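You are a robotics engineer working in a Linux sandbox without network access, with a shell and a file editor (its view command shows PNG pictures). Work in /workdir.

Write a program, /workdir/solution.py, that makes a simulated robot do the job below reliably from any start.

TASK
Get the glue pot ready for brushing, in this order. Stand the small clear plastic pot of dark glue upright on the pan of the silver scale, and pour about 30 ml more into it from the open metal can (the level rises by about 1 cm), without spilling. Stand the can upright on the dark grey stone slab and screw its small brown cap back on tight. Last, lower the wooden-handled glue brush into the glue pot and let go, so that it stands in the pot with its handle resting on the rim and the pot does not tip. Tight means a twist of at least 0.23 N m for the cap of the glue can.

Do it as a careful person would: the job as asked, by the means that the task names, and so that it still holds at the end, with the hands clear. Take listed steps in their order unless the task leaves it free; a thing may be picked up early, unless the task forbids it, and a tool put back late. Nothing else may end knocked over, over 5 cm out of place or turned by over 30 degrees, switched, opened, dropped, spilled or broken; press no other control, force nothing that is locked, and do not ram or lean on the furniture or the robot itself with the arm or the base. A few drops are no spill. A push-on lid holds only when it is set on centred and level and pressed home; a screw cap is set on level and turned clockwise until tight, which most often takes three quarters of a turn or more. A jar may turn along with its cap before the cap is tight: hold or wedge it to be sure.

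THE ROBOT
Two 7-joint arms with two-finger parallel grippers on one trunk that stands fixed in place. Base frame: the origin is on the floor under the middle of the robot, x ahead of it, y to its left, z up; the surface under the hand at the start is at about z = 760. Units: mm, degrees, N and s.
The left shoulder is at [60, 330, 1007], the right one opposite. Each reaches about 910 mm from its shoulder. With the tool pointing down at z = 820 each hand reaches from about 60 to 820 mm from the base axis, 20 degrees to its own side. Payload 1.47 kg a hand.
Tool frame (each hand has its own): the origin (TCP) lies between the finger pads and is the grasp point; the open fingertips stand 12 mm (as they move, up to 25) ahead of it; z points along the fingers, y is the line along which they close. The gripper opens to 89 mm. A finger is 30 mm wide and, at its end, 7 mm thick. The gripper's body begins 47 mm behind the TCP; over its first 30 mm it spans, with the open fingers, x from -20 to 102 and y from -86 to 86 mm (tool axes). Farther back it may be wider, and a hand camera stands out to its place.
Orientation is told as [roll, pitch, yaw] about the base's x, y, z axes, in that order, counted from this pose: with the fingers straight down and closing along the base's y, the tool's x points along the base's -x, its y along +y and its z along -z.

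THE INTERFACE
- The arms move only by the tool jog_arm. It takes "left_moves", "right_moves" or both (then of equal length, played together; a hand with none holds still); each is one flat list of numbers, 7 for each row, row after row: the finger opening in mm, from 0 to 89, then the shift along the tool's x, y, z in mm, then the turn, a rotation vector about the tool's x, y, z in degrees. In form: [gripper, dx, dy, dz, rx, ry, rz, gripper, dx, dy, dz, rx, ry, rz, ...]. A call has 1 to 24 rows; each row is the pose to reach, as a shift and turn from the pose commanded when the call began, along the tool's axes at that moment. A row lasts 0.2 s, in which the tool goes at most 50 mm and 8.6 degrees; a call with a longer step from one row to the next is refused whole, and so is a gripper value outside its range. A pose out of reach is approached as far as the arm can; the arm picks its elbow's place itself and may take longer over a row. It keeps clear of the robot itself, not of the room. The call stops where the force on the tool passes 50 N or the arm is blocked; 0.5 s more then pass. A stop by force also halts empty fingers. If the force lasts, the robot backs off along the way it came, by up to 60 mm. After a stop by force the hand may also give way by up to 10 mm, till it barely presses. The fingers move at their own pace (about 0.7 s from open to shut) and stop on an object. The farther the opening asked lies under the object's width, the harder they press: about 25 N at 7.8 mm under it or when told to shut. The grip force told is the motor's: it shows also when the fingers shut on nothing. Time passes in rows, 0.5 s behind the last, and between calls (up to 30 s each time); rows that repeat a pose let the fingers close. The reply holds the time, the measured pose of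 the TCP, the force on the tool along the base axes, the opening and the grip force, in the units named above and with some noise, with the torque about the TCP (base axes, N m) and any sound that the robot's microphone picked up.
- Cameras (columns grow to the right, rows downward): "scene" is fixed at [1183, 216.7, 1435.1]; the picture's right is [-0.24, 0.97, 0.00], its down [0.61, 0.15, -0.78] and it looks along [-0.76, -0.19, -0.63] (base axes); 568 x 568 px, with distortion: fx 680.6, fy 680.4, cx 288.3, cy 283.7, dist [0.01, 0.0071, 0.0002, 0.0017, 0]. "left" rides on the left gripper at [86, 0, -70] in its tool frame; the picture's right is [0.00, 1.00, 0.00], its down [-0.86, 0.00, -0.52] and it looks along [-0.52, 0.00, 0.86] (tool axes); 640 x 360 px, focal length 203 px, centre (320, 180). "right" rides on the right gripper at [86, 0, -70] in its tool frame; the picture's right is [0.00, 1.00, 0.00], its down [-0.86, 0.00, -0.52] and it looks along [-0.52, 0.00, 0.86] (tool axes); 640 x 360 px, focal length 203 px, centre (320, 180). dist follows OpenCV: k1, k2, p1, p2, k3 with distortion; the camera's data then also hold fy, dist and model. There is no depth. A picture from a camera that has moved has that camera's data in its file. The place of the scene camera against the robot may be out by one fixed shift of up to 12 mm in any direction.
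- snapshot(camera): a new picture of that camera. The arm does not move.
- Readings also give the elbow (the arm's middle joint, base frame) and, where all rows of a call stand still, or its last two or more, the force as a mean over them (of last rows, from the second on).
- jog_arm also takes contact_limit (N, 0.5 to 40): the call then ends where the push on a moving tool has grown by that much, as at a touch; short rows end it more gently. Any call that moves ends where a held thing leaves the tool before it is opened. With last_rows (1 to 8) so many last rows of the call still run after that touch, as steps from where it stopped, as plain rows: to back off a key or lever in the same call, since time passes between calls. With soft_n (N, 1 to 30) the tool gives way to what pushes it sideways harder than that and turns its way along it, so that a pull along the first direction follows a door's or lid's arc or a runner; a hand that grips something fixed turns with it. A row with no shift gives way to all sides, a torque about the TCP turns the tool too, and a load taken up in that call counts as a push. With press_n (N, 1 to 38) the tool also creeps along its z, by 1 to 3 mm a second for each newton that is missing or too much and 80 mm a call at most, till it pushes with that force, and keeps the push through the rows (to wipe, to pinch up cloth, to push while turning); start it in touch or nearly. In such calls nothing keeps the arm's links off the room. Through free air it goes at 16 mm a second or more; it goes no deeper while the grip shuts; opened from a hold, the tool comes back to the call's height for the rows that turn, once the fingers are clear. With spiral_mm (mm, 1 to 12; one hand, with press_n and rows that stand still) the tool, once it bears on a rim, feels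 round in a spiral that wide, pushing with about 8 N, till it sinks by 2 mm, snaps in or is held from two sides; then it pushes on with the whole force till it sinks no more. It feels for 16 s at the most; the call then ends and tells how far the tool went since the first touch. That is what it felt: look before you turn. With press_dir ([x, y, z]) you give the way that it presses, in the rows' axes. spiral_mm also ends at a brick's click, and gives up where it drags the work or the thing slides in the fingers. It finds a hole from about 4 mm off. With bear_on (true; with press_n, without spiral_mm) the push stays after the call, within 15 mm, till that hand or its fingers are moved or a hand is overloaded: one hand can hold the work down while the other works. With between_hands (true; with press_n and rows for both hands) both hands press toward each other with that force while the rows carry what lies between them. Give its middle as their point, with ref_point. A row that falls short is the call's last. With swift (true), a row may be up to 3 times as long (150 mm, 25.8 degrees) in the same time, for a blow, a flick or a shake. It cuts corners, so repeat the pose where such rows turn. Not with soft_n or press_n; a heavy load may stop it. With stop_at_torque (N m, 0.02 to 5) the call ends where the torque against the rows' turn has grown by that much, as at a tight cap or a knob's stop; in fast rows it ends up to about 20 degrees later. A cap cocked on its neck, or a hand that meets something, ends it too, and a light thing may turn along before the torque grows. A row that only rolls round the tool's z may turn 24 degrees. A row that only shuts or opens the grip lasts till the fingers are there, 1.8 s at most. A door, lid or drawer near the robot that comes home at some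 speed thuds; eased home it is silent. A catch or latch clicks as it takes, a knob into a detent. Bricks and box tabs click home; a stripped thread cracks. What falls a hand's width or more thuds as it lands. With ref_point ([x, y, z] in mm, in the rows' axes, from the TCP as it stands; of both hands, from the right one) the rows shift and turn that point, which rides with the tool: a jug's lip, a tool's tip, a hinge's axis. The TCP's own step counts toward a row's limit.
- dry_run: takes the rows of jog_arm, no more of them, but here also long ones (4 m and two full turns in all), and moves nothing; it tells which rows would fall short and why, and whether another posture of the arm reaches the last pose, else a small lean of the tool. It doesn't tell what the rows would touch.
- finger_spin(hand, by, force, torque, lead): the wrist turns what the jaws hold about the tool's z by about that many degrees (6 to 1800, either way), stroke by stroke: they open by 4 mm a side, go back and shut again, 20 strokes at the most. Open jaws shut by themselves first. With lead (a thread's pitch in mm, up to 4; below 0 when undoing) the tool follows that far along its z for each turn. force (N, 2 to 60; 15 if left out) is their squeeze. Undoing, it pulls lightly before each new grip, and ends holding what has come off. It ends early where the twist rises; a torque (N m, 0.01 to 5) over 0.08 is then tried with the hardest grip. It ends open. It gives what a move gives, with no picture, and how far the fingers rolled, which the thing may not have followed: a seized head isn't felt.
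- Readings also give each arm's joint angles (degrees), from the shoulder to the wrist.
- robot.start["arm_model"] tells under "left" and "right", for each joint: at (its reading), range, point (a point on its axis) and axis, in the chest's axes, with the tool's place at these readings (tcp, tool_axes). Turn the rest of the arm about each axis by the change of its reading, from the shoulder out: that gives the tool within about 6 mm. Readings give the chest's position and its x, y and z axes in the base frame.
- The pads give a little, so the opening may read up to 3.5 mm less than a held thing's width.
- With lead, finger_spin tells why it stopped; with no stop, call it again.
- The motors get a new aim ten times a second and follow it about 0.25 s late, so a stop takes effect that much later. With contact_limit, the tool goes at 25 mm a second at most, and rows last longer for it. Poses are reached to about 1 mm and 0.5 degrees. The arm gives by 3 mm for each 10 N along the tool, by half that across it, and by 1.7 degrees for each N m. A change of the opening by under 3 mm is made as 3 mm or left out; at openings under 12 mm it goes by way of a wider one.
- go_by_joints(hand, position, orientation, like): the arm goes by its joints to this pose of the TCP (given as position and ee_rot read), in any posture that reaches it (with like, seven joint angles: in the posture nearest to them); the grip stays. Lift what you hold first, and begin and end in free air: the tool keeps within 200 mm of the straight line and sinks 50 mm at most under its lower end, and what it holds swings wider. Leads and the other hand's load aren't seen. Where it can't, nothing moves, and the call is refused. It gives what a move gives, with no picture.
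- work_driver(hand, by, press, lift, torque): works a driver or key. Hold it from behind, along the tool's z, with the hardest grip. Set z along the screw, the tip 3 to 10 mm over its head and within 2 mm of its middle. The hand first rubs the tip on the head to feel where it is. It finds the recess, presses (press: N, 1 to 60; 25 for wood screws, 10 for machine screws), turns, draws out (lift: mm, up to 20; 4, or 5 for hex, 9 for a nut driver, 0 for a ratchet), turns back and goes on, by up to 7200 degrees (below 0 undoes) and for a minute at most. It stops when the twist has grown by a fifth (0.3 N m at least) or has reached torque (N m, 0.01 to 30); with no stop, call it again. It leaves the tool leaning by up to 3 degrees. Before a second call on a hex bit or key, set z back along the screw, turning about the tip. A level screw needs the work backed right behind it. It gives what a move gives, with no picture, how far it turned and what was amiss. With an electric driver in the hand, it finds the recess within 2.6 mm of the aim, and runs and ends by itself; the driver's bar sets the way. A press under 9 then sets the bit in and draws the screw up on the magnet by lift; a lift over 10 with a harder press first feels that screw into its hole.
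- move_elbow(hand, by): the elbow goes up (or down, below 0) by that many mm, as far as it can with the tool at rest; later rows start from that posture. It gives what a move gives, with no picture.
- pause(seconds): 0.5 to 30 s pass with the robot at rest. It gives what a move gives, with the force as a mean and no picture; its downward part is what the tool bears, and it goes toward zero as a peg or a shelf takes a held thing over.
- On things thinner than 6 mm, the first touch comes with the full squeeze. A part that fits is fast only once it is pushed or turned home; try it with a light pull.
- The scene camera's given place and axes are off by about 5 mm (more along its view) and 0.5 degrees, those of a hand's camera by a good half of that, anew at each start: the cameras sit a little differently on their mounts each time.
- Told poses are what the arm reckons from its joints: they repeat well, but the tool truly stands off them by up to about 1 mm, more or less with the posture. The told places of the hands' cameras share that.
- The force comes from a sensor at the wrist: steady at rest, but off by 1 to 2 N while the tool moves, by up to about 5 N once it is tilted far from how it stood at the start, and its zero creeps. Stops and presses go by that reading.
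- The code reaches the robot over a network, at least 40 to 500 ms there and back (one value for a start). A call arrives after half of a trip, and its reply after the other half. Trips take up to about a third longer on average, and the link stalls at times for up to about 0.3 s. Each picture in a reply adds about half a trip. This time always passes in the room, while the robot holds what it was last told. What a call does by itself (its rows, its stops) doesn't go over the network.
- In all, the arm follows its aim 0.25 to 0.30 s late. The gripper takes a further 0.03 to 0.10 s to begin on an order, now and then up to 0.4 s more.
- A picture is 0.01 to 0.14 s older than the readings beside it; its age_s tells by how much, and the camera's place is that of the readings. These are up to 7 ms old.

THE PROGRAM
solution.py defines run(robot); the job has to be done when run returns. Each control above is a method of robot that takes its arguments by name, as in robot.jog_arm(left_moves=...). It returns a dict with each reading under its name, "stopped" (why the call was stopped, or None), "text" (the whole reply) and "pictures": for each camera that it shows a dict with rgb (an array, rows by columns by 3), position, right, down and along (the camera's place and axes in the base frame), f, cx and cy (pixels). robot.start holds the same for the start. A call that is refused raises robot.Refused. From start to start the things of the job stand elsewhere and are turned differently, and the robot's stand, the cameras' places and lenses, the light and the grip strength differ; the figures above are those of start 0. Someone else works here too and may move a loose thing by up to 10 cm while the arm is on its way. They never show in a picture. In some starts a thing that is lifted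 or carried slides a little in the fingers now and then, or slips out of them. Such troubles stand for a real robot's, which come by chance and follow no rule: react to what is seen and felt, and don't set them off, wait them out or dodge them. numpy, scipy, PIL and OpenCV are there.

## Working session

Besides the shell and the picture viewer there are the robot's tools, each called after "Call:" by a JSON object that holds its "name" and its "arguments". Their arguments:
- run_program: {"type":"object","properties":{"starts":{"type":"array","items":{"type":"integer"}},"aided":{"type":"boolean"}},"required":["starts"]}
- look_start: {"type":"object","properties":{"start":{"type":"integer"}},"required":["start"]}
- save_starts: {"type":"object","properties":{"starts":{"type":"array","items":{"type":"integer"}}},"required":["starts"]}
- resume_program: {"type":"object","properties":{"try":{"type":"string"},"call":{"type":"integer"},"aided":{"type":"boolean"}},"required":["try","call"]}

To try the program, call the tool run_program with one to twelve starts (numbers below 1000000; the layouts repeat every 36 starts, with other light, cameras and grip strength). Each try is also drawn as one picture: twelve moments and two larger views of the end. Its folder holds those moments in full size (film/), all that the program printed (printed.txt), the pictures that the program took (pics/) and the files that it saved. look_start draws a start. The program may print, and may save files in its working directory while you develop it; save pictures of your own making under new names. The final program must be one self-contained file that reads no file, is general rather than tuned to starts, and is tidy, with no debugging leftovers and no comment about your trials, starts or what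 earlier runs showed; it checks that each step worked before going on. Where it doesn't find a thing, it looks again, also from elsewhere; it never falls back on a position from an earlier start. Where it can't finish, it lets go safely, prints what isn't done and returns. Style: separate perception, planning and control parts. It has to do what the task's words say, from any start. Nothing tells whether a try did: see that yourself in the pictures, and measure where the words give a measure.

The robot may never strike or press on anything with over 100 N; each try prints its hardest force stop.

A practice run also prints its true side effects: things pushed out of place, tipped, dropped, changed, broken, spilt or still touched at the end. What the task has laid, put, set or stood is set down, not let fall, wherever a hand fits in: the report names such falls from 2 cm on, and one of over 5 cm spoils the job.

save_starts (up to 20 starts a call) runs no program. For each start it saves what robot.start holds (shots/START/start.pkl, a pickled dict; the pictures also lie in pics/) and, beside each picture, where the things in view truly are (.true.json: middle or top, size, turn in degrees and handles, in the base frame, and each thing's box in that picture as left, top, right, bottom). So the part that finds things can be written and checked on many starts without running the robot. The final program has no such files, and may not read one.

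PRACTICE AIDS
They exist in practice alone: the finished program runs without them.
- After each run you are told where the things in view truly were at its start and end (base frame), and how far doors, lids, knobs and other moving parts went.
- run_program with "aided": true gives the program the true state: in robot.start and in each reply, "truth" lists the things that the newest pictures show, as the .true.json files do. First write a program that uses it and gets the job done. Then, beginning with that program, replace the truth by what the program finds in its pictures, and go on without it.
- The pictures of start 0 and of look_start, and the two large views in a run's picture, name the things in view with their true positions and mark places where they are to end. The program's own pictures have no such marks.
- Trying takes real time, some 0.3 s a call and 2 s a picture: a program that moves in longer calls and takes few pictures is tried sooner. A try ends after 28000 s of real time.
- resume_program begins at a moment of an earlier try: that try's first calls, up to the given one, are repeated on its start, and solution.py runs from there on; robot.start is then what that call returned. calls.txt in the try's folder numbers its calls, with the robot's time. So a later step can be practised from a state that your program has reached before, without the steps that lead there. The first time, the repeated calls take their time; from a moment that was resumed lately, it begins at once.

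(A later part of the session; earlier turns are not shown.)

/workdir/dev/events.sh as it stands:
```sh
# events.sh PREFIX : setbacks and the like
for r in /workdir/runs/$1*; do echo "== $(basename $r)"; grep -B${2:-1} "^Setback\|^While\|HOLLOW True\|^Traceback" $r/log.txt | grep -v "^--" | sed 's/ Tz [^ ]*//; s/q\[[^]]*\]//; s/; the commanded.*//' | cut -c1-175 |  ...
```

Call:
{"name": "run_program", "arguments": {"starts": [61,62,63,64,65,66,67,68,69,70,71,72]}}

```text
start 61: the program ran to its end; ended at 336 s after 211 calls; force stops 0; side effects: none; picture: runs/023_start61/film.png
truly, at the start (base frame, mm): glue pot middle [456.0, 55.0, 791.0], turned -141.0 degrees; glue scale pan top [668.0, 220.0, 778.0], turned -90.0 degrees; refill can of glue middle [557.0, -104.0, 843.0], turned -138.0 degrees; granite slab top [744.0, -10.0, 789.0], turned -88.0 degrees; glue brush middle [595.0, -230.0, 765.0], turned 90.0 degrees; glue pot top [456.0, 55.0, 764.0], turned -141.0 degrees; cap of the glue can middle [480.0, -230.0, 767.0], turned 90.0 degrees; crepe rubber block middle [440.0, -480.0, 769.0], turned 90.0 degrees; glue scale tare button middle [564.0, 165.0, 779.0], slid to -0.0 (shut 0.0, open 2.0); lid of the glue pot middle [440.0, 280.0, 766.0], turned 90.0 degrees; nozzle cap of the new glue bottle middle [420.0, -600.0, 898.0], turned 90.0 degrees; blunt bone folder middle [680.0, -370.0, 763.0], turned 102.0 degrees; new glue bottle middle [420.0, -600.0, 819.0], turned 90.0 degrees; glue scale middle [650.0, 220.0, 769.0], turned -90.0 degrees
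truly, at the end (base frame, mm): glue pot middle [663.0, 210.0, 809.0], turned -141.0 degrees; glue scale pan top [668.0, 220.0, 778.0], turned -90.0 degrees; refill can of glue middle [739.0, -8.0, 873.0], turned -117.0 degrees; glue brush middle [690.0, 200.0, 848.0], turned 148.0 degrees; glue pot top [663.0, 210.0, 782.0], turned -141.0 degrees; nozzle cap of the new glue bottle middle [420.0, -600.0, 898.0], turned 90.0 degrees; crepe rubber block middle [440.0, -480.0, 769.0], turned 90.0 degrees; lid of the glue pot middle [440.0, 280.0, 766.0], turned 90.0 degrees; glue scale tare button middle [564.0, 165.0, 779.0], slid to -0.0 (shut 0.0, open 2.0); new glue bottle middle [420.0, -600.0, 819.0], turned 90.0 degrees; cap of the glue can middle [739.0, -8.0, 951.0], turned -143.0 degrees; glue scale middle [650.0, 220.0, 769.0], turned -90.0 degrees
truly, parts that move: glue scale tare button slides from 0 (shut) to 2 (open) mm: -0 at the start, -0 to -0 on the way, -0 at the end
Done: the pot has had 29 ml of glue.
real 1411

start 62: the program ran to its end; ended at 364 s after 230 calls; force stops 0; side effects: none; picture: runs/023_start62/film.png
truly, at the start (base frame, mm): glue pot middle [545.0, 48.0, 791.0], turned -177.0 degrees; glue scale pan top [718.0, 220.0, 778.0], turned -90.0 degrees; refill can of glue middle [570.0, -100.0, 843.0], turned 90.0 degrees; granite slab top [766.0, 14.0, 789.0], turned -3.0 degrees; glue brush middle [645.0, -230.0, 765.0], turned 90.0 degrees; glue pot top [545.0, 48.0, 764.0], turned -177.0 degrees; cap of the glue can middle [530.0, -230.0, 767.0], turned 90.0 degrees; lid of the glue pot middle [490.0, 280.0, 766.0], turned 90.0 degrees; glue scale tare button middle [614.0, 165.0, 779.0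], slid to -0.0 (shut 0.0, open 2.0); crepe rubber block middle [490.0, -480.0, 769.0], turned 90.0 degrees; nozzle cap of the new glue bottle middle [470.0, -600.0, 898.0], turned 90.0 degrees
truly, at the end (base frame, mm): glue pot middle [714.0, 205.0, 809.0], turned -157.0 degrees; glue scale pan top [718.0, 220.0, 778.0], turned -90.0 degrees; refill can of glue middle [749.0, 21.0, 873.0], turned 101.0 degrees; granite slab top [766.0, 14.0, 789.0], turned -3.0 degrees; glue brush middle [743.0, 196.0, 847.0], turned 71.0 degrees; glue pot top [714.0, 205.0, 782.0], turned -157.0 degrees; nozzle cap of the new glue bottle middle [470.0, -600.0, 898.0], turned 90.0 degrees; lid of the glue pot middle [490.0, 280.0, 766.0], turned 90.0 degrees; crepe rubber block middle [490.0, -480.0, 769.0], turned 90.0 degrees; cap of the glue can middle [749.0, 21.0, 951.0], turned -149.0 degrees; new glue bottle middle [470.0, -600.0, 819.0], turned 90.0 degrees; glue scale tare button middle [614.0, 165.0, 779.0], slid to -0.0 (shut 0.0, open 2.0); glue scale middle [700.0, 220.0, 769.0], turned -90.0 degrees
truly, parts that move: glue scale tare button slides from 0 (shut) to 2 (open) mm: -0 at the start, -0 to -0 on the way, -0 at the end
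Done: the pot has had 30 ml of glue.
real 1483

start 63: the program ran to its end; ended at 945 s after 521 calls; force stops 0; side effects: none; picture: runs/023_start63/film.png
truly, at the start (base frame, mm): glue pot middle [517.0, 7.0, 791.0], turned -91.0 degrees; glue scale pan top [718.0, 170.0, 778.0], turned -90.0 degrees; refill can of glue middle [576.0, -117.0, 843.0], turned 75.0 degrees; granite slab top [777.0, -122.0, 789.0], turned 107.0 degrees; glue brush middle [645.0, -280.0, 765.0], turned 90.0 degrees; glue pot top [517.0, 7.0, 764.0], turned -91.0 degrees; lid of the glue pot middle [490.0, 230.0, 766.0], turned 90.0 degrees; glue scale tare button middle [614.0, 115.0, 779.0], slid to -0.0 (shut 0.0, open 2.0); cap of the glue can middle [530.0, -280.0, 767.0], turned 90.0 degrees
truly, at the end (base frame, mm): glue pot middle [709.0, 165.0, 809.0], turned -133.0 degrees; glue scale pan top [718.0, 170.0, 778.0], turned -90.0 degrees; refill can of glue middle [701.0, -141.0, 873.0], turned 151.0 degrees; granite slab top [777.0, -122.0, 789.0], turned 107.0 degrees; glue brush middle [708.0, 194.0, 847.0], turned 89.0 degrees; glue pot top [709.0, 165.0, 782.0], turned -133.0 degrees; nozzle cap of the new glue bottle middle [470.0, -650.0, 898.0], turned 90.0 degrees; lid of the glue pot middle [490.0, 230.0, 766.0], turned 90.0 degrees; crepe rubber block middle [490.0, -530.0, 769.0], turned 90.0 degrees; glue scale tare button middle [614.0, 115.0, 779.0], slid to -0.0 (shut 0.0, open 2.0); cap of the glue can middle [701.0, -141.0, 951.0], turned -60.0 degrees; new glue bottle middle [470.0, -650.0, 819.0], turned 90.0 degrees
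truly, parts that move: glue scale tare button slides from 0 (shut) to 2 (open) mm: -0 at the start, -0 to -0 on the way, -0 at the end
While clearing the hands: the right hand didn't get there: it fell short.
Setback: the can is not where it was.
Setback: the can is not where it was.
Setback: the can is not where it was.
Setback: the can is not where it was.
Setback: the can is not where it was.
Setback: the can is not where it was.
Setback: the can is not where it was.
Setback: the can is not where it was.
Setback: the can is not where it was.
Setback: the can is not where it was.
Setback: the can is not where it was.
Setback: the can is not where it was.
Setback: the can is not where it was.
Setback: the can is not where it was.
Setback: the can is not where it was.
Setback: the can is not where it was.
Setback: the can is not where it was.
Setback: the can is not where it was.
Setback: the can is not where it was.
Setback: the can is not where it was.
Setback: the can is not where it was.
Setback: the can is not where it was.
Setback: the can is not where it was.
Setback: the can is not where it was.
Setback: the can is not where it was.
Setback: the can is not where it was.
Not done: stand the can on the slab
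real 2950

start 64: the program ran to its end; ended at 450 s after 285 calls; force stops 0; side effects: none; picture: runs/023_start64/film.png
truly, at the start (base frame, mm): glue pot middle [499.0, 31.0, 791.0], turned 53.0 degrees; glue scale pan top [668.0, 220.0, 778.0], turned -90.0 degrees; refill can of glue middle [539.0, -99.0, 843.0], turned -155.0 degrees; granite slab top [784.0, -78.0, 789.0], turned -90.0 degrees; glue brush middle [595.0, -230.0, 765.0], turned 90.0 degrees; glue pot top [499.0, 31.0, 764.0], turned 53.0 degrees; cap of the glue can middle [480.0, -230.0, 767.0], turned 90.0 degrees; lid of the glue pot middle [440.0, 280.0, 766.0], turned 90.0 degrees; glue scale tare button middle [564.0, 165.0, 779.0], slid to -0.0 (shut 0.0, open 2.0)
truly, at the end (base frame, mm): glue pot middle [660.0, 210.0, 809.0], turned 76.0 degrees; glue scale pan top [668.0, 220.0, 778.0], turned -90.0 degrees; refill can of glue middle [734.0, -30.0, 873.0], turned -155.0 degrees; granite slab top [784.0, -78.0, 789.0], turned -90.0 degrees; glue brush middle [688.0, 206.0, 848.0], turned 154.0 degrees; glue pot top [660.0, 210.0, 782.0], turned 76.0 degrees; nozzle cap of the new glue bottle middle [420.0, -600.0, 898.0], turned 90.0 degrees; crepe rubber block middle [440.0, -480.0, 769.0], turned 90.0 degrees; lid of the glue pot middle [440.0, 280.0, 766.0], turned 90.0 degrees; glue scale tare button middle [564.0, 165.0, 779.0], slid to -0.0 (shut 0.0, open 2.0); new glue bottle middle [420.0, -600.0, 819.0], turned 90.0 degrees; glue scale middle [650.0, 220.0, 769.0], turned -90.0 degrees; cap of the glue can middle [734.0, -30.0, 951.0], turned -158.0 degrees
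truly, parts that move: glue scale tare button slides from 0 (shut) to 2 (open) mm: -0 at the start, -0 to -0 on the way, -0 at the end
Setback: the glue pot has moved in the fingers.
Setback: the robot refused a move: it found no way there; nothing moved.
Done: the pot has had 29 ml of glue.
real 1626

start 65: the program ran to its end; ended at 356 s after 251 calls; force stops 0; side effects: none; picture: runs/023_start65/film.png
truly, at the start (base frame, mm): glue pot middle [470.0, 15.0, 791.0], turned -152.0 degrees; glue scale pan top [668.0, 220.0, 778.0], turned -90.0 degrees; refill can of glue middle [571.0, -113.0, 843.0], turned 77.0 degrees; granite slab top [777.0, -56.0, 789.0], turned 103.0 degrees; glue brush middle [595.0, -230.0, 765.0], turned 90.0 degrees; glue pot top [470.0, 15.0, 764.0], turned -152.0 degrees; cap of the glue can middle [480.0, -230.0, 767.0], turned 90.0 degrees; crepe rubber block middle [440.0, -480.0, 769.0], turned 90.0 degrees; glue scale tare button middle [564.0, 165.0, 779.0], slid to -0.0 (shut 0.0, open 2.0); nozzle cap of the new glue bottle middle [420.0, -600.0, 898.0], turned 90.0 degrees; blunt bone folder middle [680.0, -370.0, 763.0], turned 102.0 degrees; lid of the glue pot middle [440.0, 280.0, 766.0], turned 90.0 degrees
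truly, at the end (base frame, mm): glue pot middle [658.0, 209.0, 809.0], turned -119.0 degrees; glue scale pan top [668.0, 220.0, 778.0], turned -90.0 degrees; refill can of glue middle [716.0, -30.0, 873.0], turned 89.0 degrees; granite slab top [777.0, -56.0, 789.0], turned 103.0 degrees; glue brush middle [642.0, 232.0, 849.0], turned 160.0 degrees; glue pot top [658.0, 209.0, 782.0], turned -119.0 degrees; nozzle cap of the new glue bottle middle [420.0, -600.0, 898.0], turned 90.0 degrees; crepe rubber block middle [440.0, -480.0, 769.0], turned 90.0 degrees; lid of the glue pot middle [440.0, 280.0, 766.0], turned 90.0 degrees; glue scale tare button middle [564.0, 165.0, 779.0], slid to -0.0 (shut 0.0, open 2.0); new glue bottle middle [420.0, -600.0, 819.0], turned 90.0 degrees; cap of the glue can middle [716.0, -30.0, 951.0], turned 165.0 degrees; glue scale middle [650.0, 220.0, 769.0], turned -90.0 degrees
truly, parts that move: glue scale tare button slides from 0 (shut) to 2 (open) mm: -0 at the start, -0 to -0 on the way, -0 at the end
Setback: the cap has left the fingers.
Setback: the brush has left the fingers.
Done: the pot has had 30 ml of glue.
real 1351

start 66: the program ran to its end; ended at 328 s after 209 calls; force stops 0; side effects: none; picture: runs/023_start66/film.png
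truly, at the start (base frame, mm): glue pot middle [413.0, 148.0, 791.0], turned 67.0 degrees; glue scale pan top [618.0, 220.0, 778.0], turned -90.0 degrees; refill can of glue middle [488.0, -45.0, 843.0], turned -88.0 degrees; granite slab top [712.0, -19.0, 789.0], turned -136.0 degrees; glue brush middle [545.0, -230.0, 765.0], turned 90.0 degrees; glue pot top [413.0, 148.0, 764.0], turned 67.0 degrees; cap of the glue can middle [430.0, -230.0, 767.0], turned 90.0 degrees; glue scale tare button middle [514.0, 165.0, 779.0], slid to -0.0 (shut 0.0, open 2.0); lid of the glue pot middle [390.0, 280.0, 766.0], turned 90.0 degrees
truly, at the end (base frame, mm): glue pot middle [615.0, 205.0, 809.0], turned 67.0 degrees; glue scale pan top [618.0, 220.0, 778.0], turned -90.0 degrees; refill can of glue middle [712.0, -18.0, 873.0], turned -97.0 degrees; granite slab top [712.0, -19.0, 789.0], turned -136.0 degrees; glue brush middle [643.0, 195.0, 848.0], turned 157.0 degrees; glue pot top [615.0, 205.0, 782.0], turned 67.0 degrees; nozzle cap of the new glue bottle middle [370.0, -600.0, 898.0], turned 90.0 degrees; crepe rubber block middle [390.0, -480.0, 769.0], turned 90.0 degrees; glue scale tare button middle [514.0, 165.0, 779.0], slid to -0.0 (shut 0.0, open 2.0); lid of the glue pot middle [390.0, 280.0, 766.0], turned 90.0 degrees; new glue bottle middle [370.0, -600.0, 819.0], turned 90.0 degrees; glue scale middle [600.0, 220.0, 769.0], turned -90.0 degrees; cap of the glue can middle [712.0, -18.0, 951.0], turned -127.0 degrees; blunt bone folder middle [630.0, -371.0, 763.0], turned 102.0 degrees
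truly, parts that move: glue scale tare button slides from 0 (shut) to 2 (open) mm: -0 at the start, -0 to -0 on the way, -0 at the end
Done: the pot has had 30 ml of glue.
real 1398

start 67: the program ran to its end; ended at 333 s after 209 calls; force stops 0; side effects: none; picture: runs/023_start67/film.png
truly, at the start (base frame, mm): glue pot middle [406.0, 147.0, 791.0], turned -117.0 degrees; glue scale pan top [618.0, 220.0, 778.0], turned -90.0 degrees; refill can of glue middle [484.0, -26.0, 843.0], turned 90.0 degrees; granite slab top [717.0, -59.0, 789.0], turned 108.0 degrees; glue brush middle [545.0, -230.0, 765.0], turned 90.0 degrees; glue pot top [406.0, 147.0, 764.0], turned -117.0 degrees; cap of the glue can middle [430.0, -230.0, 767.0], turned 90.0 degrees; glue scale tare button middle [514.0, 165.0, 779.0], slid to -0.0 (shut 0.0, open 2.0); lid of the glue pot middle [390.0, 280.0, 766.0], turned 90.0 degrees; blunt bone folder middle [630.0, -370.0, 763.0], turned 102.0 degrees; crepe rubber block middle [390.0, -480.0, 769.0], turned 90.0 degrees; granite slab middle [717.0, -59.0, 775.0], turned 108.0 degrees
truly, at the end (base frame, mm): glue pot middle [610.0, 211.0, 809.0], turned -115.0 degrees; glue scale pan top [618.0, 220.0, 778.0], turned -90.0 degrees; refill can of glue middle [714.0, -52.0, 873.0], turned 82.0 degrees; granite slab top [717.0, -59.0, 789.0], turned 108.0 degrees; glue brush middle [613.0, 238.0, 849.0], turned 121.0 degrees; glue pot top [610.0, 211.0, 782.0], turned -115.0 degrees; nozzle cap of the new glue bottle middle [370.0, -600.0, 898.0], turned 90.0 degrees; crepe rubber block middle [390.0, -480.0, 769.0], turned 90.0 degrees; glue scale tare button middle [514.0, 165.0, 779.0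], slid to -0.0 (shut 0.0, open 2.0); lid of the glue pot middle [390.0, 280.0, 766.0], turned 90.0 degrees; new glue bottle middle [370.0, -600.0, 819.0], turned 90.0 degrees; glue scale middle [600.0, 220.0, 769.0], turned -90.0 degrees; cap of the glue can middle [714.0, -52.0, 951.0], turned -155.0 degrees; blunt bone folder middle [630.0, -370.0, 763.0], turned 102.0 degrees
truly, parts that move: glue scale tare button slides from 0 (shut) to 2 (open) mm: -0 at the start, -0 to -0 on the way, -0 at the end
Done: the pot has had 31 ml of glue.
real 1428

start 68: the program ran to its end; ended at 422 s after 219 calls; force stops 0; side effects: none; picture: runs/023_start68/film.png
truly, at the start (base frame, mm): glue pot middle [566.0, 81.0, 791.0], turned 85.0 degrees; glue scale pan top [718.0, 220.0, 778.0], turned -90.0 degrees; refill can of glue middle [589.0, -49.0, 843.0], turned 145.0 degrees; granite slab top [823.0, -3.0, 789.0], turned 172.0 degrees; glue brush middle [645.0, -230.0, 765.0], turned 90.0 degrees; glue pot top [566.0, 81.0, 764.0], turned 85.0 degrees; lid of the glue pot middle [490.0, 280.0, 766.0], turned 90.0 degrees; glue scale tare button middle [614.0, 165.0, 779.0], slid to -0.0 (shut 0.0, open 2.0); cap of the glue can middle [530.0, -230.0, 767.0], turned 90.0 degrees; glue scale middle [700.0, 220.0, 769.0], turned -90.0 degrees
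truly, at the end (base frame, mm): glue pot middle [710.0, 207.0, 809.0], turned 65.0 degrees; glue scale pan top [718.0, 220.0, 778.0], turned -90.0 degrees; refill can of glue middle [774.0, 15.0, 873.0], turned 160.0 degrees; granite slab top [823.0, -3.0, 789.0], turned 172.0 degrees; glue brush middle [738.0, 205.0, 849.0], turned 122.0 degrees; glue pot top [710.0, 207.0, 782.0], turned 65.0 degrees; nozzle cap of the new glue bottle middle [470.0, -600.0, 898.0], turned 90.0 degrees; lid of the glue pot middle [490.0, 280.0, 766.0], turned 90.0 degrees; crepe rubber block middle [490.0, -480.0, 769.0], turned 90.0 degrees; new glue bottle middle [470.0, -600.0, 819.0], turned 90.0 degrees; glue scale tare button middle [614.0, 165.0, 779.0], slid to -0.0 (shut 0.0, open 2.0); cap of the glue can middle [774.0, 15.0, 951.0], turned -143.0 degrees; glue scale middle [700.0, 220.0, 769.0], turned -90.0 degrees
truly, parts that move: glue scale tare button slides from 0 (shut) to 2 (open) mm: -0 at the start, -0 to -0 on the way, -0 at the end
Done: the pot has had 28 ml of glue.
real 1574

start 69: the program ran to its end; ended at 347 s after 225 calls; force stops 0; side effects: none; picture: runs/023_start69/film.png
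truly, at the start (base frame, mm): glue pot middle [464.0, 116.0, 791.0], turned 60.0 degrees; glue scale pan top [668.0, 170.0, 778.0], turned -90.0 degrees; refill can of glue middle [498.0, -84.0, 843.0], turned 16.0 degrees; granite slab top [734.0, -128.0, 789.0], turned -175.0 degrees; glue brush middle [595.0, -280.0, 765.0], turned 90.0 degrees; glue pot top [464.0, 116.0, 764.0], turned 60.0 degrees; cap of the glue can middle [480.0, -280.0, 767.0], turned 90.0 degrees; lid of the glue pot middle [440.0, 230.0, 766.0], turned 90.0 degrees; glue scale tare button middle [564.0, 115.0, 779.0], slid to -0.0 (shut 0.0, open 2.0)
truly, at the end (base frame, mm): glue pot middle [661.0, 162.0, 809.0], turned 59.0 degrees; glue scale pan top [668.0, 170.0, 778.0], turned -90.0 degrees; refill can of glue middle [689.0, -94.0, 873.0], turned 19.0 degrees; granite slab top [734.0, -128.0, 789.0], turned -175.0 degrees; glue brush middle [647.0, 186.0, 849.0], turned 160.0 degrees; glue pot top [661.0, 162.0, 782.0], turned 59.0 degrees; nozzle cap of the new glue bottle middle [420.0, -650.0, 898.0], turned 90.0 degrees; lid of the glue pot middle [440.0, 230.0, 766.0], turned 90.0 degrees; crepe rubber block middle [440.0, -530.0, 769.0], turned 90.0 degrees; glue scale tare button middle [564.0, 115.0, 779.0], slid to -0.0 (shut 0.0, open 2.0); glue scale middle [650.0, 170.0, 769.0], turned -90.0 degrees; new glue bottle middle [420.0, -650.0, 819.0], turned 90.0 degrees; cap of the glue can middle [689.0, -94.0, 951.0], turned -136.0 degrees
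truly, parts that move: glue scale tare button slides from 0 (shut) to 2 (open) mm: -0 at the start, -0 to -0 on the way, -0 at the end
While clearing the hands: the right hand didn't get there: it fell short.
Done: the pot has had 29 ml of glue.
real 1502

start 70: the program ran to its end; ended at 444 s after 221 calls; force stops 0; side effects: none; picture: runs/023_start70/film.png
truly, at the start (base frame, mm): glue pot middle [517.0, 35.0, 791.0], turned 170.0 degrees; glue scale pan top [718.0, 220.0, 778.0], turned -90.0 degrees; refill can of glue middle [559.0, -88.0, 843.0], turned 158.0 degrees; granite slab top [768.0, -23.0, 789.0], turned -72.0 degrees; glue brush middle [645.0, -230.0, 765.0], turned 90.0 degrees; glue pot top [517.0, 35.0, 764.0], turned 170.0 degrees; cap of the glue can middle [530.0, -230.0, 767.0], turned 90.0 degrees; crepe rubber block middle [490.0, -480.0, 769.0], turned 90.0 degrees; lid of the glue pot middle [490.0, 280.0, 766.0], turned 90.0 degrees; nozzle cap of the new glue bottle middle [470.0, -600.0, 898.0], turned 90.0 degrees; glue scale tare button middle [614.0, 165.0, 779.0], slid to -0.0 (shut 0.0, open 2.0)
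truly, at the end (base frame, mm): glue pot middle [710.0, 207.0, 809.0], turned -155.0 degrees; glue scale pan top [718.0, 220.0, 778.0], turned -90.0 degrees; refill can of glue middle [723.0, -14.0, 873.0], turned 162.0 degrees; granite slab top [768.0, -23.0, 789.0], turned -72.0 degrees; glue brush middle [739.0, 200.0, 847.0], turned 73.0 degrees; glue pot top [710.0, 207.0, 782.0], turned -155.0 degrees; nozzle cap of the new glue bottle middle [470.0, -600.0, 898.0], turned 90.0 degrees; lid of the glue pot middle [490.0, 280.0, 766.0], turned 90.0 degrees; crepe rubber block middle [490.0, -480.0, 769.0], turned 90.0 degrees; new glue bottle middle [470.0, -600.0, 819.0], turned 90.0 degrees; glue scale tare button middle [614.0, 165.0, 779.0], slid to -0.0 (shut 0.0, open 2.0); cap of the glue can middle [723.0, -14.0, 951.0], turned -152.0 degrees; glue scale middle [700.0, 220.0, 769.0], turned -90.0 degrees
truly, parts that move: glue scale tare button slides from 0 (shut) to 2 (open) mm: -0 at the start, -0 to -0 on the way, -0 at the end
Done: the pot has had 30 ml of glue.
real 1707

start 71: the program ran to its end; ended at 338 s after 221 calls; force stops 0; side effects: none; picture: runs/023_start71/film.png
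truly, at the start (base frame, mm): glue pot middle [414.0, 160.0, 791.0], turned 17.0 degrees; glue scale pan top [618.0, 270.0, 778.0], turned -90.0 degrees; refill can of glue middle [467.0, -22.0, 843.0], turned 66.0 degrees; granite slab top [677.0, 34.0, 789.0], turned 97.0 degrees; glue brush middle [545.0, -180.0, 765.0], turned 90.0 degrees; glue pot top [414.0, 160.0, 764.0], turned 17.0 degrees; cap of the glue can middle [430.0, -180.0, 767.0], turned 90.0 degrees; glue scale tare button middle [514.0, 215.0, 779.0], slid to -0.0 (shut 0.0, open 2.0); lid of the glue pot middle [390.0, 330.0, 766.0], turned 90.0 degrees; glue scale middle [600.0, 270.0, 769.0], turned -90.0 degrees; crepe rubber block middle [390.0, -430.0, 769.0], turned 90.0 degrees
truly, at the end (base frame, mm): glue pot middle [612.0, 259.0, 809.0], turned 17.0 degrees; glue scale pan top [618.0, 270.0, 778.0], turned -90.0 degrees; refill can of glue middle [671.0, 33.0, 873.0], turned 67.0 degrees; glue brush middle [641.0, 260.0, 847.0], turned 91.0 degrees; glue pot top [612.0, 259.0, 782.0], turned 17.0 degrees; nozzle cap of the new glue bottle middle [370.0, -550.0, 898.0], turned 90.0 degrees; cap of the glue can middle [671.0, 33.0, 951.0], turned -107.0 degrees; crepe rubber block middle [390.0, -430.0, 769.0], turned 90.0 degrees; new glue bottle middle [370.0, -550.0, 819.0], turned 90.0 degrees; glue scale tare button middle [514.0, 215.0, 779.0], slid to -0.0 (shut 0.0, open 2.0); glue scale middle [600.0, 270.0, 769.0], turned -90.0 degrees; lid of the glue pot middle [390.0, 330.0, 766.0], turned 90.0 degrees; sponge middle [500.0, -600.0, 776.0]; blunt bone folder middle [630.0, -320.0, 763.0], turned 102.0 degrees
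truly, parts that move: glue scale tare button slides from 0 (shut) to 2 (open) mm: -0 at the start, -0 to -0 on the way, -0 at the end
Done: the pot has had 30 ml of glue.
real 1342

start 72: the program ran to its end; ended at 342 s after 203 calls; force stops 0; side effects: none; picture: runs/023_start72/film.png
truly, at the start (base frame, mm): glue pot middle [437.0, 177.0, 791.0], turned -174.0 degrees; glue scale pan top [618.0, 270.0, 778.0], turned -90.0 degrees; refill can of glue middle [471.0, -72.0, 843.0], turned -92.0 degrees; granite slab top [711.0, 21.0, 789.0], turned 45.0 degrees; glue brush middle [545.0, -180.0, 765.0], turned 90.0 degrees; glue pot top [437.0, 177.0, 764.0], turned -174.0 degrees; glue scale tare button middle [514.0, 215.0, 779.0], slid to -0.0 (shut 0.0, open 2.0); lid of the glue pot middle [390.0, 330.0, 766.0], turned 90.0 degrees; cap of the glue can middle [430.0, -180.0, 767.0], turned 90.0 degrees; glue scale middle [600.0, 270.0, 769.0], turned -90.0 degrees
truly, at the end (base frame, mm): glue pot middle [614.0, 257.0, 809.0], turned -173.0 degrees; glue scale pan top [618.0, 270.0, 778.0], turned -90.0 degrees; refill can of glue middle [710.0, 21.0, 873.0], turned -96.0 degrees; granite slab top [711.0, 21.0, 789.0], turned 45.0 degrees; glue brush middle [641.0, 250.0, 848.0], turned 134.0 degrees; glue pot top [614.0, 257.0, 782.0], turned -173.0 degrees; nozzle cap of the new glue bottle middle [370.0, -550.0, 898.0], turned 90.0 degrees; crepe rubber block middle [390.0, -430.0, 769.0], turned 90.0 degrees; new glue bottle middle [370.0, -550.0, 819.0], turned 90.0 degrees; cap of the glue can middle [710.0, 21.0, 951.0], turned -127.0 degrees; glue scale tare button middle [514.0, 215.0, 779.0], slid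 to -0.0 (shut 0.0, open 2.0); glue scale middle [600.0, 270.0, 769.0], turned -90.0 degrees; lid of the glue pot middle [390.0, 330.0, 766.0], turned 90.0 degrees; sponge middle [500.0, -600.0, 776.0]; blunt bone folder middle [630.0, -321.0, 763.0], turned 102.0 degrees
truly, parts that move: glue scale tare button slides from 0 (shut) to 2 (open) mm: -0 at the start, -0 to -0 on the way, -0 at the end
Done: the pot has had 31 ml of glue.
real 1364
```

```bash
cd /workdir; sed 's/q\[[^]]*\]//; s/; the commanded.*//' runs/023_start63/log.txt | cut -c1-170 | awk '/HELD can/{c++} c>=8' | head -150
```

```text
   v94 HELD can at [740.3  62.3 890.2] moved [-1.7  0.1  1.8] pivot [0. 0. 0.] score 0.80
   v96 n2 L760 p441 slab at [ 784.3 -141.1  790. ] az 17 score 0.19
   route leave room 50 
   97 t156 jog r [717.7 -56.8 889.2]  F[-0.5  0.8 -3.8] Tz -0.01,-0.09 gap 85.2/28.3 {'contact_limit': 3}  
   98 t158 jog r [713.6 -90.7 890. ]  F[-0.6  0.6 -3.5] Tz -0.01,-0.06 gap 85.2/26.9 {'contact_limit': 3}  
   v99 HELD can at [720.3 -90.9 891.3] moved [-1.7  0.1  1.7] pivot [0. 0. 0.] score 0.83
  100 t159 jog r [713.4 -90.5 886.6]  F[-0.4  0.3 -3.3] Tz -0.01,-0.01 gap 85.2/28.0   
  101 t161 jog r [713.9 -90.9 870.1]  F[-0.1  0.3 -2. ] Tz -0.01,-0.01 gap 85.2/27.9 {'contact_limit': 4} stopped in row 6 (right hand): the force on the tool changed by 
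  102 t163 jog r [713.9 -90.8 870.1]  F[-0.3  0.6  0.7] Tz -0.01,-0.07 gap 88.7/0.0   
  103 t164 jog r [645.4 -89.1 887.8]  F[-0.3  0.5  0.6] Tz -0.01,-0.06 gap 88.7/0.1   
  104 t167 jog r [ 645.2  -88.7 1049.3]  F[-0.3  0.4  0.7] Tz 0.0,-0.04 gap 88.7/0.0   
   route enter room 43 
  105 t171 go_ r [ 389.7 -369.6 1140.2]  F[ 0.   0.1 -0.2] Tz 0.01,0.01 gap 88.7/0.0   
   v107 n2 L760 p4424 scale at [717.6 173.4 778. ] az 1 score 0.61
   v107 n2 L760 p4424 slab at [ 777.  -122.4  790. ] az 17 score 0.59
   v107 n2 L778 p17584 glue pot at [711.8 163.  809. ] az 0 score 0.46
   route enter room 49 
  108 t174 go_ l [ 600.4  139.7 1149.2]  F[ 0.1 -0.8  0.4] Tz 0.0,0.02 gap 88.7/0.0   
   route enter room 48 
  109 t176 go_ r [ 609.7 -179.4 1149.7]  F[-0.1  0.5  0.2] Tz -0.03,-0.02 gap 88.7/0.1   
   v111 n4 L778 p17584 glue pot at [711.9 163.6 809. ] az 0 score 0.88
   route enter room 49 
  112 t179 go_ l [ 480.3  249.8 1159.8]  F[ 0.1 -0.5  0.2] Tz 0.0,-0.02 gap 88.7/0.1   
   route enter room 49 
  113 t181 go_ r [ 389.7 -370.  1140.1]  F[-0.3  0.6  0.2] Tz 0.0,0.0 gap 88.7/0.1   
   v111 n2 L790 p39480 can at [717.2 -89.9 873. ] az 0 score 0.61
STEP cap_can real 1015
   v111 n2 L760 p24890 cap at [ 531.6 -278.3  767.5] az 0 score 0.81
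   v111 n2 L760 p39011 brush at [ 649.8 -278.3  765.5] az 1 score 0.38
   v111 n4 L760 p39011 brush at [ 649.9 -278.   765.5] az 1 score 0.39
   route enter room 49 
  114 t185 go_ l [ 500.5   60.8 1150.1]  F[ 0.1 -0.5  0.7] Tz 0.0,0.0 gap 88.7/0.1   
   route enter room 45 
  115 t188 go_ r [ 520.  -259.7 1129.7]  F[-0.1 -0.2  0.1] Tz 0.0,0.01 gap 88.7/0.1   
   v117 n6 L760 p39011 brush at [ 649.9 -278.1  765.5] az 1 score 0.46
   route enter room 49 
  118 t192 go_ l [ 369.    99.6 1120.4]  F[-0.4 -0.8  0.3] Tz 0.0,0.0 gap 88.7/0.1   
   route enter room 43 
  119 t198 go_ r [ 369.9 -200.1 1119.8]  F[-0.3 -0.2 -0.1] Tz 0.0,0.01 gap 88.7/0.1   
   v121 n8 L760 p39011 brush at [ 649.7 -277.8  765.5] az 1 score 0.45
   route enter room 50 
  122 t205 go_ l [ 480.   248.5 1159.8]  F[ 0.  -0.4  0.3] Tz 0.0,0.01 gap 88.7/0.1   
   route enter room 49 
  123 t207 go_ r [ 389.2 -370.3 1139.7]  F[0.  0.2 0. ] Tz -0.01,0.0 gap 88.7/0.1   
   route far room 47 
  124 t212 go_ l [ 506.5 -249.9 1050.9]  F[ 2.1 -1.6 -0.5] Tz -0.23,0.0 gap 88.7/0.1   
  125 t213 jog l [ 530.6 -274.7  899.1]  F[ 2.4 -1.5 -0.8] Tz -0.26,0.01 gap 88.7/0.0   
  127 t216 jog l [ 505.6 -250.2 1049.7]  F[ 2.3 -1.6 -0.4] Tz -0.25,0.01 gap 88.7/0.0   
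   v126 n1 L760 p289 cap at [ 529.7 -280.6  767.5] az 0 score 1.00
   v126 n1 L760 p441 side cap at [ 533.2 -271.9  767.5] az 54 score 0.42
   HOLLOW False
   route leave room 20 
  128 t220 go_ l [ 526.4 -277.1 1049.5]  F[ 1.7 -0.7  0.4] Tz -0.12,0.01 gap 88.7/0.1   
  129 t221 jog l [ 526.4 -277.2 1049.5]  F[ 1.6 -0.6  0.3] Tz -0.12,0.0 gap 54.7/0.1   
   v130 n1 L760 p400 cap at [ 530.  -281.1  767.5] az 0 score 1.00
  131 t224 jog l [ 527.1 -277.5  901.6]  F[ 1.7 -0.5  0.4] Tz -0.13,0.0 gap 54.7/0.1   
   v132 n1 L760 p400 cap at [ 530.3 -280.6  767.5] az 0 score 1.00
  133 t225 jog l [ 527.9 -276.9  836.6]  F[ 1.6 -0.8  0.3] Tz -0.11,0.01 gap 54.7/0.1   
   v134 n1 L760 p400 cap at [ 530.3 -280.7  767.5] az 0 score 1.00
  135 t228 jog l [ 527.5 -277.9  823.4]  F[ 1.4 -0.8  0.3] Tz -0.09,0.01 gap 54.7/0.0   
  136 t230 jog l [ 527.3 -277.8  790.5]  F[ 1.6 -0.8  0.5] Tz -0.1,0.0 gap 54.7/0.1 {'contact_limit': 5}  
  137 t232 jog l [ 527.7 -277.5  790.4]  F[ 1.7 -0.8  0.4] Tz -0.11,0.01 gap 36.4/27.7   
  138 t233 jog l [ 527.2 -278.2  810.5]  F[ 1.6 -0.7  0.3] Tz -0.11,0.0 gap 36.4/28.5   
  139 t234 jog l [ 526.8 -277.4  838. ]  F[ 1.6 -0.7  0.1] Tz -0.11,0.0 gap 36.4/27.3   
  140 t238 jog l [538.3  40.2 838.5]  F[ 0.9 -0.1  0.4] Tz -0.08,0.01 gap 36.4/27.7   
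   route take room 32 
  141 t242 go_ r [ 658.1 -191.7 1050. ]  F[-0.5  1.   1.1] Tz -0.07,-0.14 gap 88.7/0.0   
   v142 n1 L790 p625 can at [720.4 -90.4 873. ] az 0 score 0.90
  143 t244 jog r [ 661.9 -191.6  942.5]  F[-0.8  0.9  1.4] Tz -0.07,-0.18 gap 88.7/0.0   
   v144 n1 L790 p625 can at [718.6 -91.9 873. ] az 0 score 0.87
  145 t245 jog r [ 686.4 -148.8  887.2]  F[-0.5  0.7  1.3] Tz -0.06,-0.14 gap 88.7/0.1   
   v146 n1 L790 p625 can at [717.9 -92.6 873. ] az 0 score 0.75
  147 t247 jog r [ 686.1 -148.8  832.1]  F[-0.5  1.1  1.5] Tz -0.07,-0.15 gap 88.7/0.2   
  148 t250 jog r [715.9 -97.1 832. ]  F[-0.5  1.   1.3] Tz -0.09,-0.16 gap 88.7/0.0 {'contact_limit': 5}  
  149 t252 jog r [716.  -96.8 832. ]  F[-0.6  0.6  1.1] Tz -0.09,-0.1 gap 84.3/27.8   
   route leave room 14 
  150 t254 jog l [ 607.5   -3.5 1016.7]  F[-0.1  0.5  1.1] Tz -0.1,-0.18 gap 36.4/27.7   
  151 t256 jog l [ 665.5  -88.6 1017.3]  F[-0.3  0.5  1.3] Tz -0.12,-0.12 gap 36.4/27.9   
   v152 n1 L987 p400 cap at [670.  -89.4 994.3] az 0 score 0.76
   v153 n1 L790 p625 can at [720.2 -91.5 873. ] az 0 score 0.91
  154 t259 jog l [716.2 -91.8 997.2]  F[-0.2  0.4  1.2] Tz -0.11,-0.22 gap 36.4/28.4   
  155 t260 jog l [715.8 -91.8 986.4]  F[-0.6  0.8  1.9] Tz -0.11,-0.17 gap 36.4/27.5 {'contact_limit': 4} stopped in row 5 (left hand): the force on the tool changed by a
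  156 t266 jog l [715.8 -90.1 976.8]  F[-0.4 -0.4  1.6] Tz -0.11,-0.19 gap 36.4/27.3 {'press_n': 8} stopped in row 3 (left hand): it sank and bears again, or is held from
  157 t269 jog l [717.5 -87.3 976.1]  F[ 1.  -2.1 -0.2] Tz -0.14,-0.16 gap 36.4/27.6 {'stop_at_torque': 0.33}  
  158 t270 jog l [718.5 -87.  976.4]  F[ 1.8 -1.1  0. ] Tz -0.12,-0.16 gap 48.8/0.0   
  159 t273 jog l [716.4 -90.1 976.8]  F[-0.3  0.1  1.2] Tz -0.09,-0.18 gap 48.8/0.0   
  160 t274 jog l [716.1 -90.4 976.7]  F[ 0.  -0.4  1.1] Tz -0.08,-0.24 gap 36.7/27.8   
  161 t277 jog l [717.2 -87.7 975.9]  F[ 1.3 -2.9  2.6] Tz -0.13,-0.23 gap 36.7/27.7 {'stop_at_torque': 0.33}  
  162 t278 jog l [717.7 -86.5 974.7]  F[ 1.6 -0.9  0.2] Tz -0.13,-0.18 gap 48.8/0.1   
  163 t281 jog l [715.5 -89.8 976.5]  F[-0.1  0.2  1. ] Tz -0.08,-0.14 gap 48.8/0.1   
  164 t282 jog l [715.1 -90.3 976.3]  F[-0.3 -0.6  1.1] Tz -0.1,-0.17 gap 36.7/28.1   
  165 t285 jog l [717.4 -87.3 975.7]  F[-0.5 -0.5  2.1] Tz -0.15,-0.15 gap 36.7/27.7 {'stop_at_torque': 0.33}  
  166 t286 jog l [718.  -87.4 974.3]  F[ 2.1 -0.9  0.1] Tz -0.17,-0.14 gap 48.8/0.2   
  167 t288 jog l [715.8 -90.6 975.5]  F[-0.3  0.4  0.9] Tz -0.1,-0.16 gap 48.8/0.1   
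  168 t290 jog l [715.8 -90.5 975.1]  F[-0.1  0.2  1.4] Tz -0.11,-0.09 gap 36.7/28.2   
  169 t293 jog l [717.4 -87.5 974.6]  F[ 1.1 -2.4 -0.2] Tz -0.18,-0.15 gap 36.7/28.0 {'stop_at_torque': 0.33}  
  170 t294 jog l [718.  -86.4 974.5]  F[ 1.7 -0.7  0.3] Tz -0.14,-0.14 gap 48.8/0.1   
  171 t297 jog l [715.5 -90.3 974.2]  F[-0.1  0.4  1. ] Tz -0.11,-0.13 gap 48.8/0.0   
  172 t298 jog l [715.4 -90.3 974.2]  F[-0.1  0.6  0.9] Tz -0.13,-0.19 gap 36.7/27.6   
  173 t301 jog l [717.2 -87.7 973.5]  F[ 0.2 -2.8  0. ] Tz 0.03,-0.35 gap 36.7/27.7 {'stop_at_torque': 0.33}  
  174 t302 jog l [718.3 -86.2 974.8]  F[ 1.9 -0.9  0.2] Tz -0.14,-0.19 gap 47.9/0.0   
  175 t305 jog l [716.4 -89.8 974.5]  F[0.  0.4 1.4] Tz -0.1,-0.14 gap 47.9/0.2   
  176 t306 jog l [715.8 -90.3 975.7]  F[-0.1  0.4  3.6] Tz -0.13,-0.15 gap 36.7/27.3   
  177 t308 jog l [715.4 -89.3 975.7]  F[-0.4 -0.1  2.9] Tz -0.39,0.13 gap 36.7/27.5 {'stop_at_torque': 0.33} stopped in row 3 (left hand): the torque grew by the amount a
  178 t309 jog l [715.3 -89.6 975.5]  F[0.1 0.1 0.9] Tz -0.07,-0.21 gap 54.7/0.0   
  179 t310 jog l [ 669.3  -79.5 1027.3]  F[0.3 0.1 1.1] Tz -0.09,-0.17 gap 54.7/0.1   
  180 t312 jog l [ 669.8  -79.1 1050. ]  F[0.1 0.2 0.9] Tz -0.09,-0.17 gap 54.7/0.1   
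  181 t313 jog l [ 669.7  -79.2 1050.1]  F[0.1 0.2 0.9] Tz -0.09,-0.17 gap 88.7/0.1   
   route enter room 45 
  182 t318 go_ l [ 479.7  249.8 1159.8]  F[-0.4 -0.3  0.4] Tz -0.01,-0.09 gap 88.7/0.1   
  183 t319 jog r [715.7 -96.1 832.3]  F[-0.9  1.3  1.1] Tz -0.01,-0.2 gap 88.7/0.0   
  184 t321 jog r [ 686.5 -146.5  832.4]  F[-0.4  1.   0.9] Tz -0.01,-0.13 gap 88.7/0.1   
  185 t323 jog r [ 686.6 -147.1  887.1]  F[-0.6  0.9  1.2] Tz -0.01,-0.13 gap 88.7/0.2   
  186 t324 jog r [ 661.5 -190.6  943. ]  F[-0.7  0.8  1. ] Tz -0.02,-0.15 gap 88.7/0.0   
  187 t326 jog r [ 658.7 -189.3 1049.8]  F[-0.9  0.9  1.1] Tz -0.01,-0.19 gap 88.7/0.0   
   route enter room 42 
  188 t332 go_ r [ 389.9 -370.3 1140.1]  F[-0.2  0.   0. ] Tz -0.01,0.01 gap 88.7/0.0   
   v190 n2 L760 p4424 scale at [718.8 173.4 778. ] az 0 score 0.57
   v190 n2 L760 p4424 slab at [ 778.5 -121.1  790. ] az 17 score 0.57
   v190 n2 L778 p17584 glue pot at [712.9 163.6 809. ] az 0 score 0.46
   route enter room 49 
  191 t335 go_ l [ 599.5  140.1 1149.4]  F[ 0.3 -0.1  0.5] Tz -0.04,0.01 gap 88.7/0.1   
   route enter room 49 
  192 t337 go_ r [ 609.7 -179.8 1150. ]  F[0.2 0.3 0.3] Tz -0.04,0.0 gap 88.7/0.1   
   v194 n4 L778 p17584 glue pot at [713.1 163.8 809. ] az 0 score 0.89
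   route enter room 49 
  195 t340 go_ l [ 479.9  250.3 1160.6]  F[-0.5  0.1  0.3] Tz -0.02,-0.03 gap 88.7/0.1   
   route enter room 49 
  196 t342 go_ r [ 390.2 -370.3 1139.9]  F[ 0.  -0.1  0. ] Tz -0.01,0.0 gap 88.7/0.1   
   v194 n2 L790 p289 capped can at [716.1 -87.9 873. ] az 0 score 0.78
STEP stand_brush real 1426
   v194 n2 L760 p39008 brush at [ 648.3 -278.   765.5] az 0 score 0.35
   v194 n4 L760 p39008 brush at [ 649.7 -277.6  765.5] az 0 score 0.38
   route enter room 49 
  197 t345 go_ l [ 499.6   60.3 1150.2]  F[-0.1  0.   0.4] Tz -0.03,0.0 gap 88.7/0.0   
   route enter room 45 
  198 t347 go_ r [ 520.6 -260.2 1130. ]  F[0.1 0.1 0. ] Tz -0.03,0.0 gap 88.7/0.0   
   v200 n6 L760 p39008 brush at [ 649.7 -278.1  765.5] az 1 score 0.46
   route enter room 49 
  201 t352 go_ l [ 370.   100.6 1119.6]  F[-0.3 -0.1 -0.5] Tz -0.02,0.01 gap 88.7/0.0   
   route enter room 43 
  202 t358 go_ r [ 370.4 -199.9 1119.7]  F[ 0.  -0.1 -0.1] Tz 0.0,0.0 gap 88.7/0.2   
   v204 n8 L760 p39008 brush at [ 650.2 -277.2  765.5] az 1 score 0.43
   route enter room 49 
  205 t363 go_ l [ 480.   248.7 1159.4]  F[-0.3 -0.2  0.5] Tz -0.02,0.0 gap 88.7/0.0   
   route enter room 49 
  206 t366 go_ r [ 390.1 -370.2 1140.1]  F[-0.1  0.   0.1] Tz -0.02,0.0 gap 88.7/0.0   
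   route enter room 49 
  207 t368 go_ l [ 380.6  419.7 1139.8]  F[-0.3 -0.1  0.1] Tz -0.02,0.01 gap 88.7/0.0   
   route leave room 44 
```

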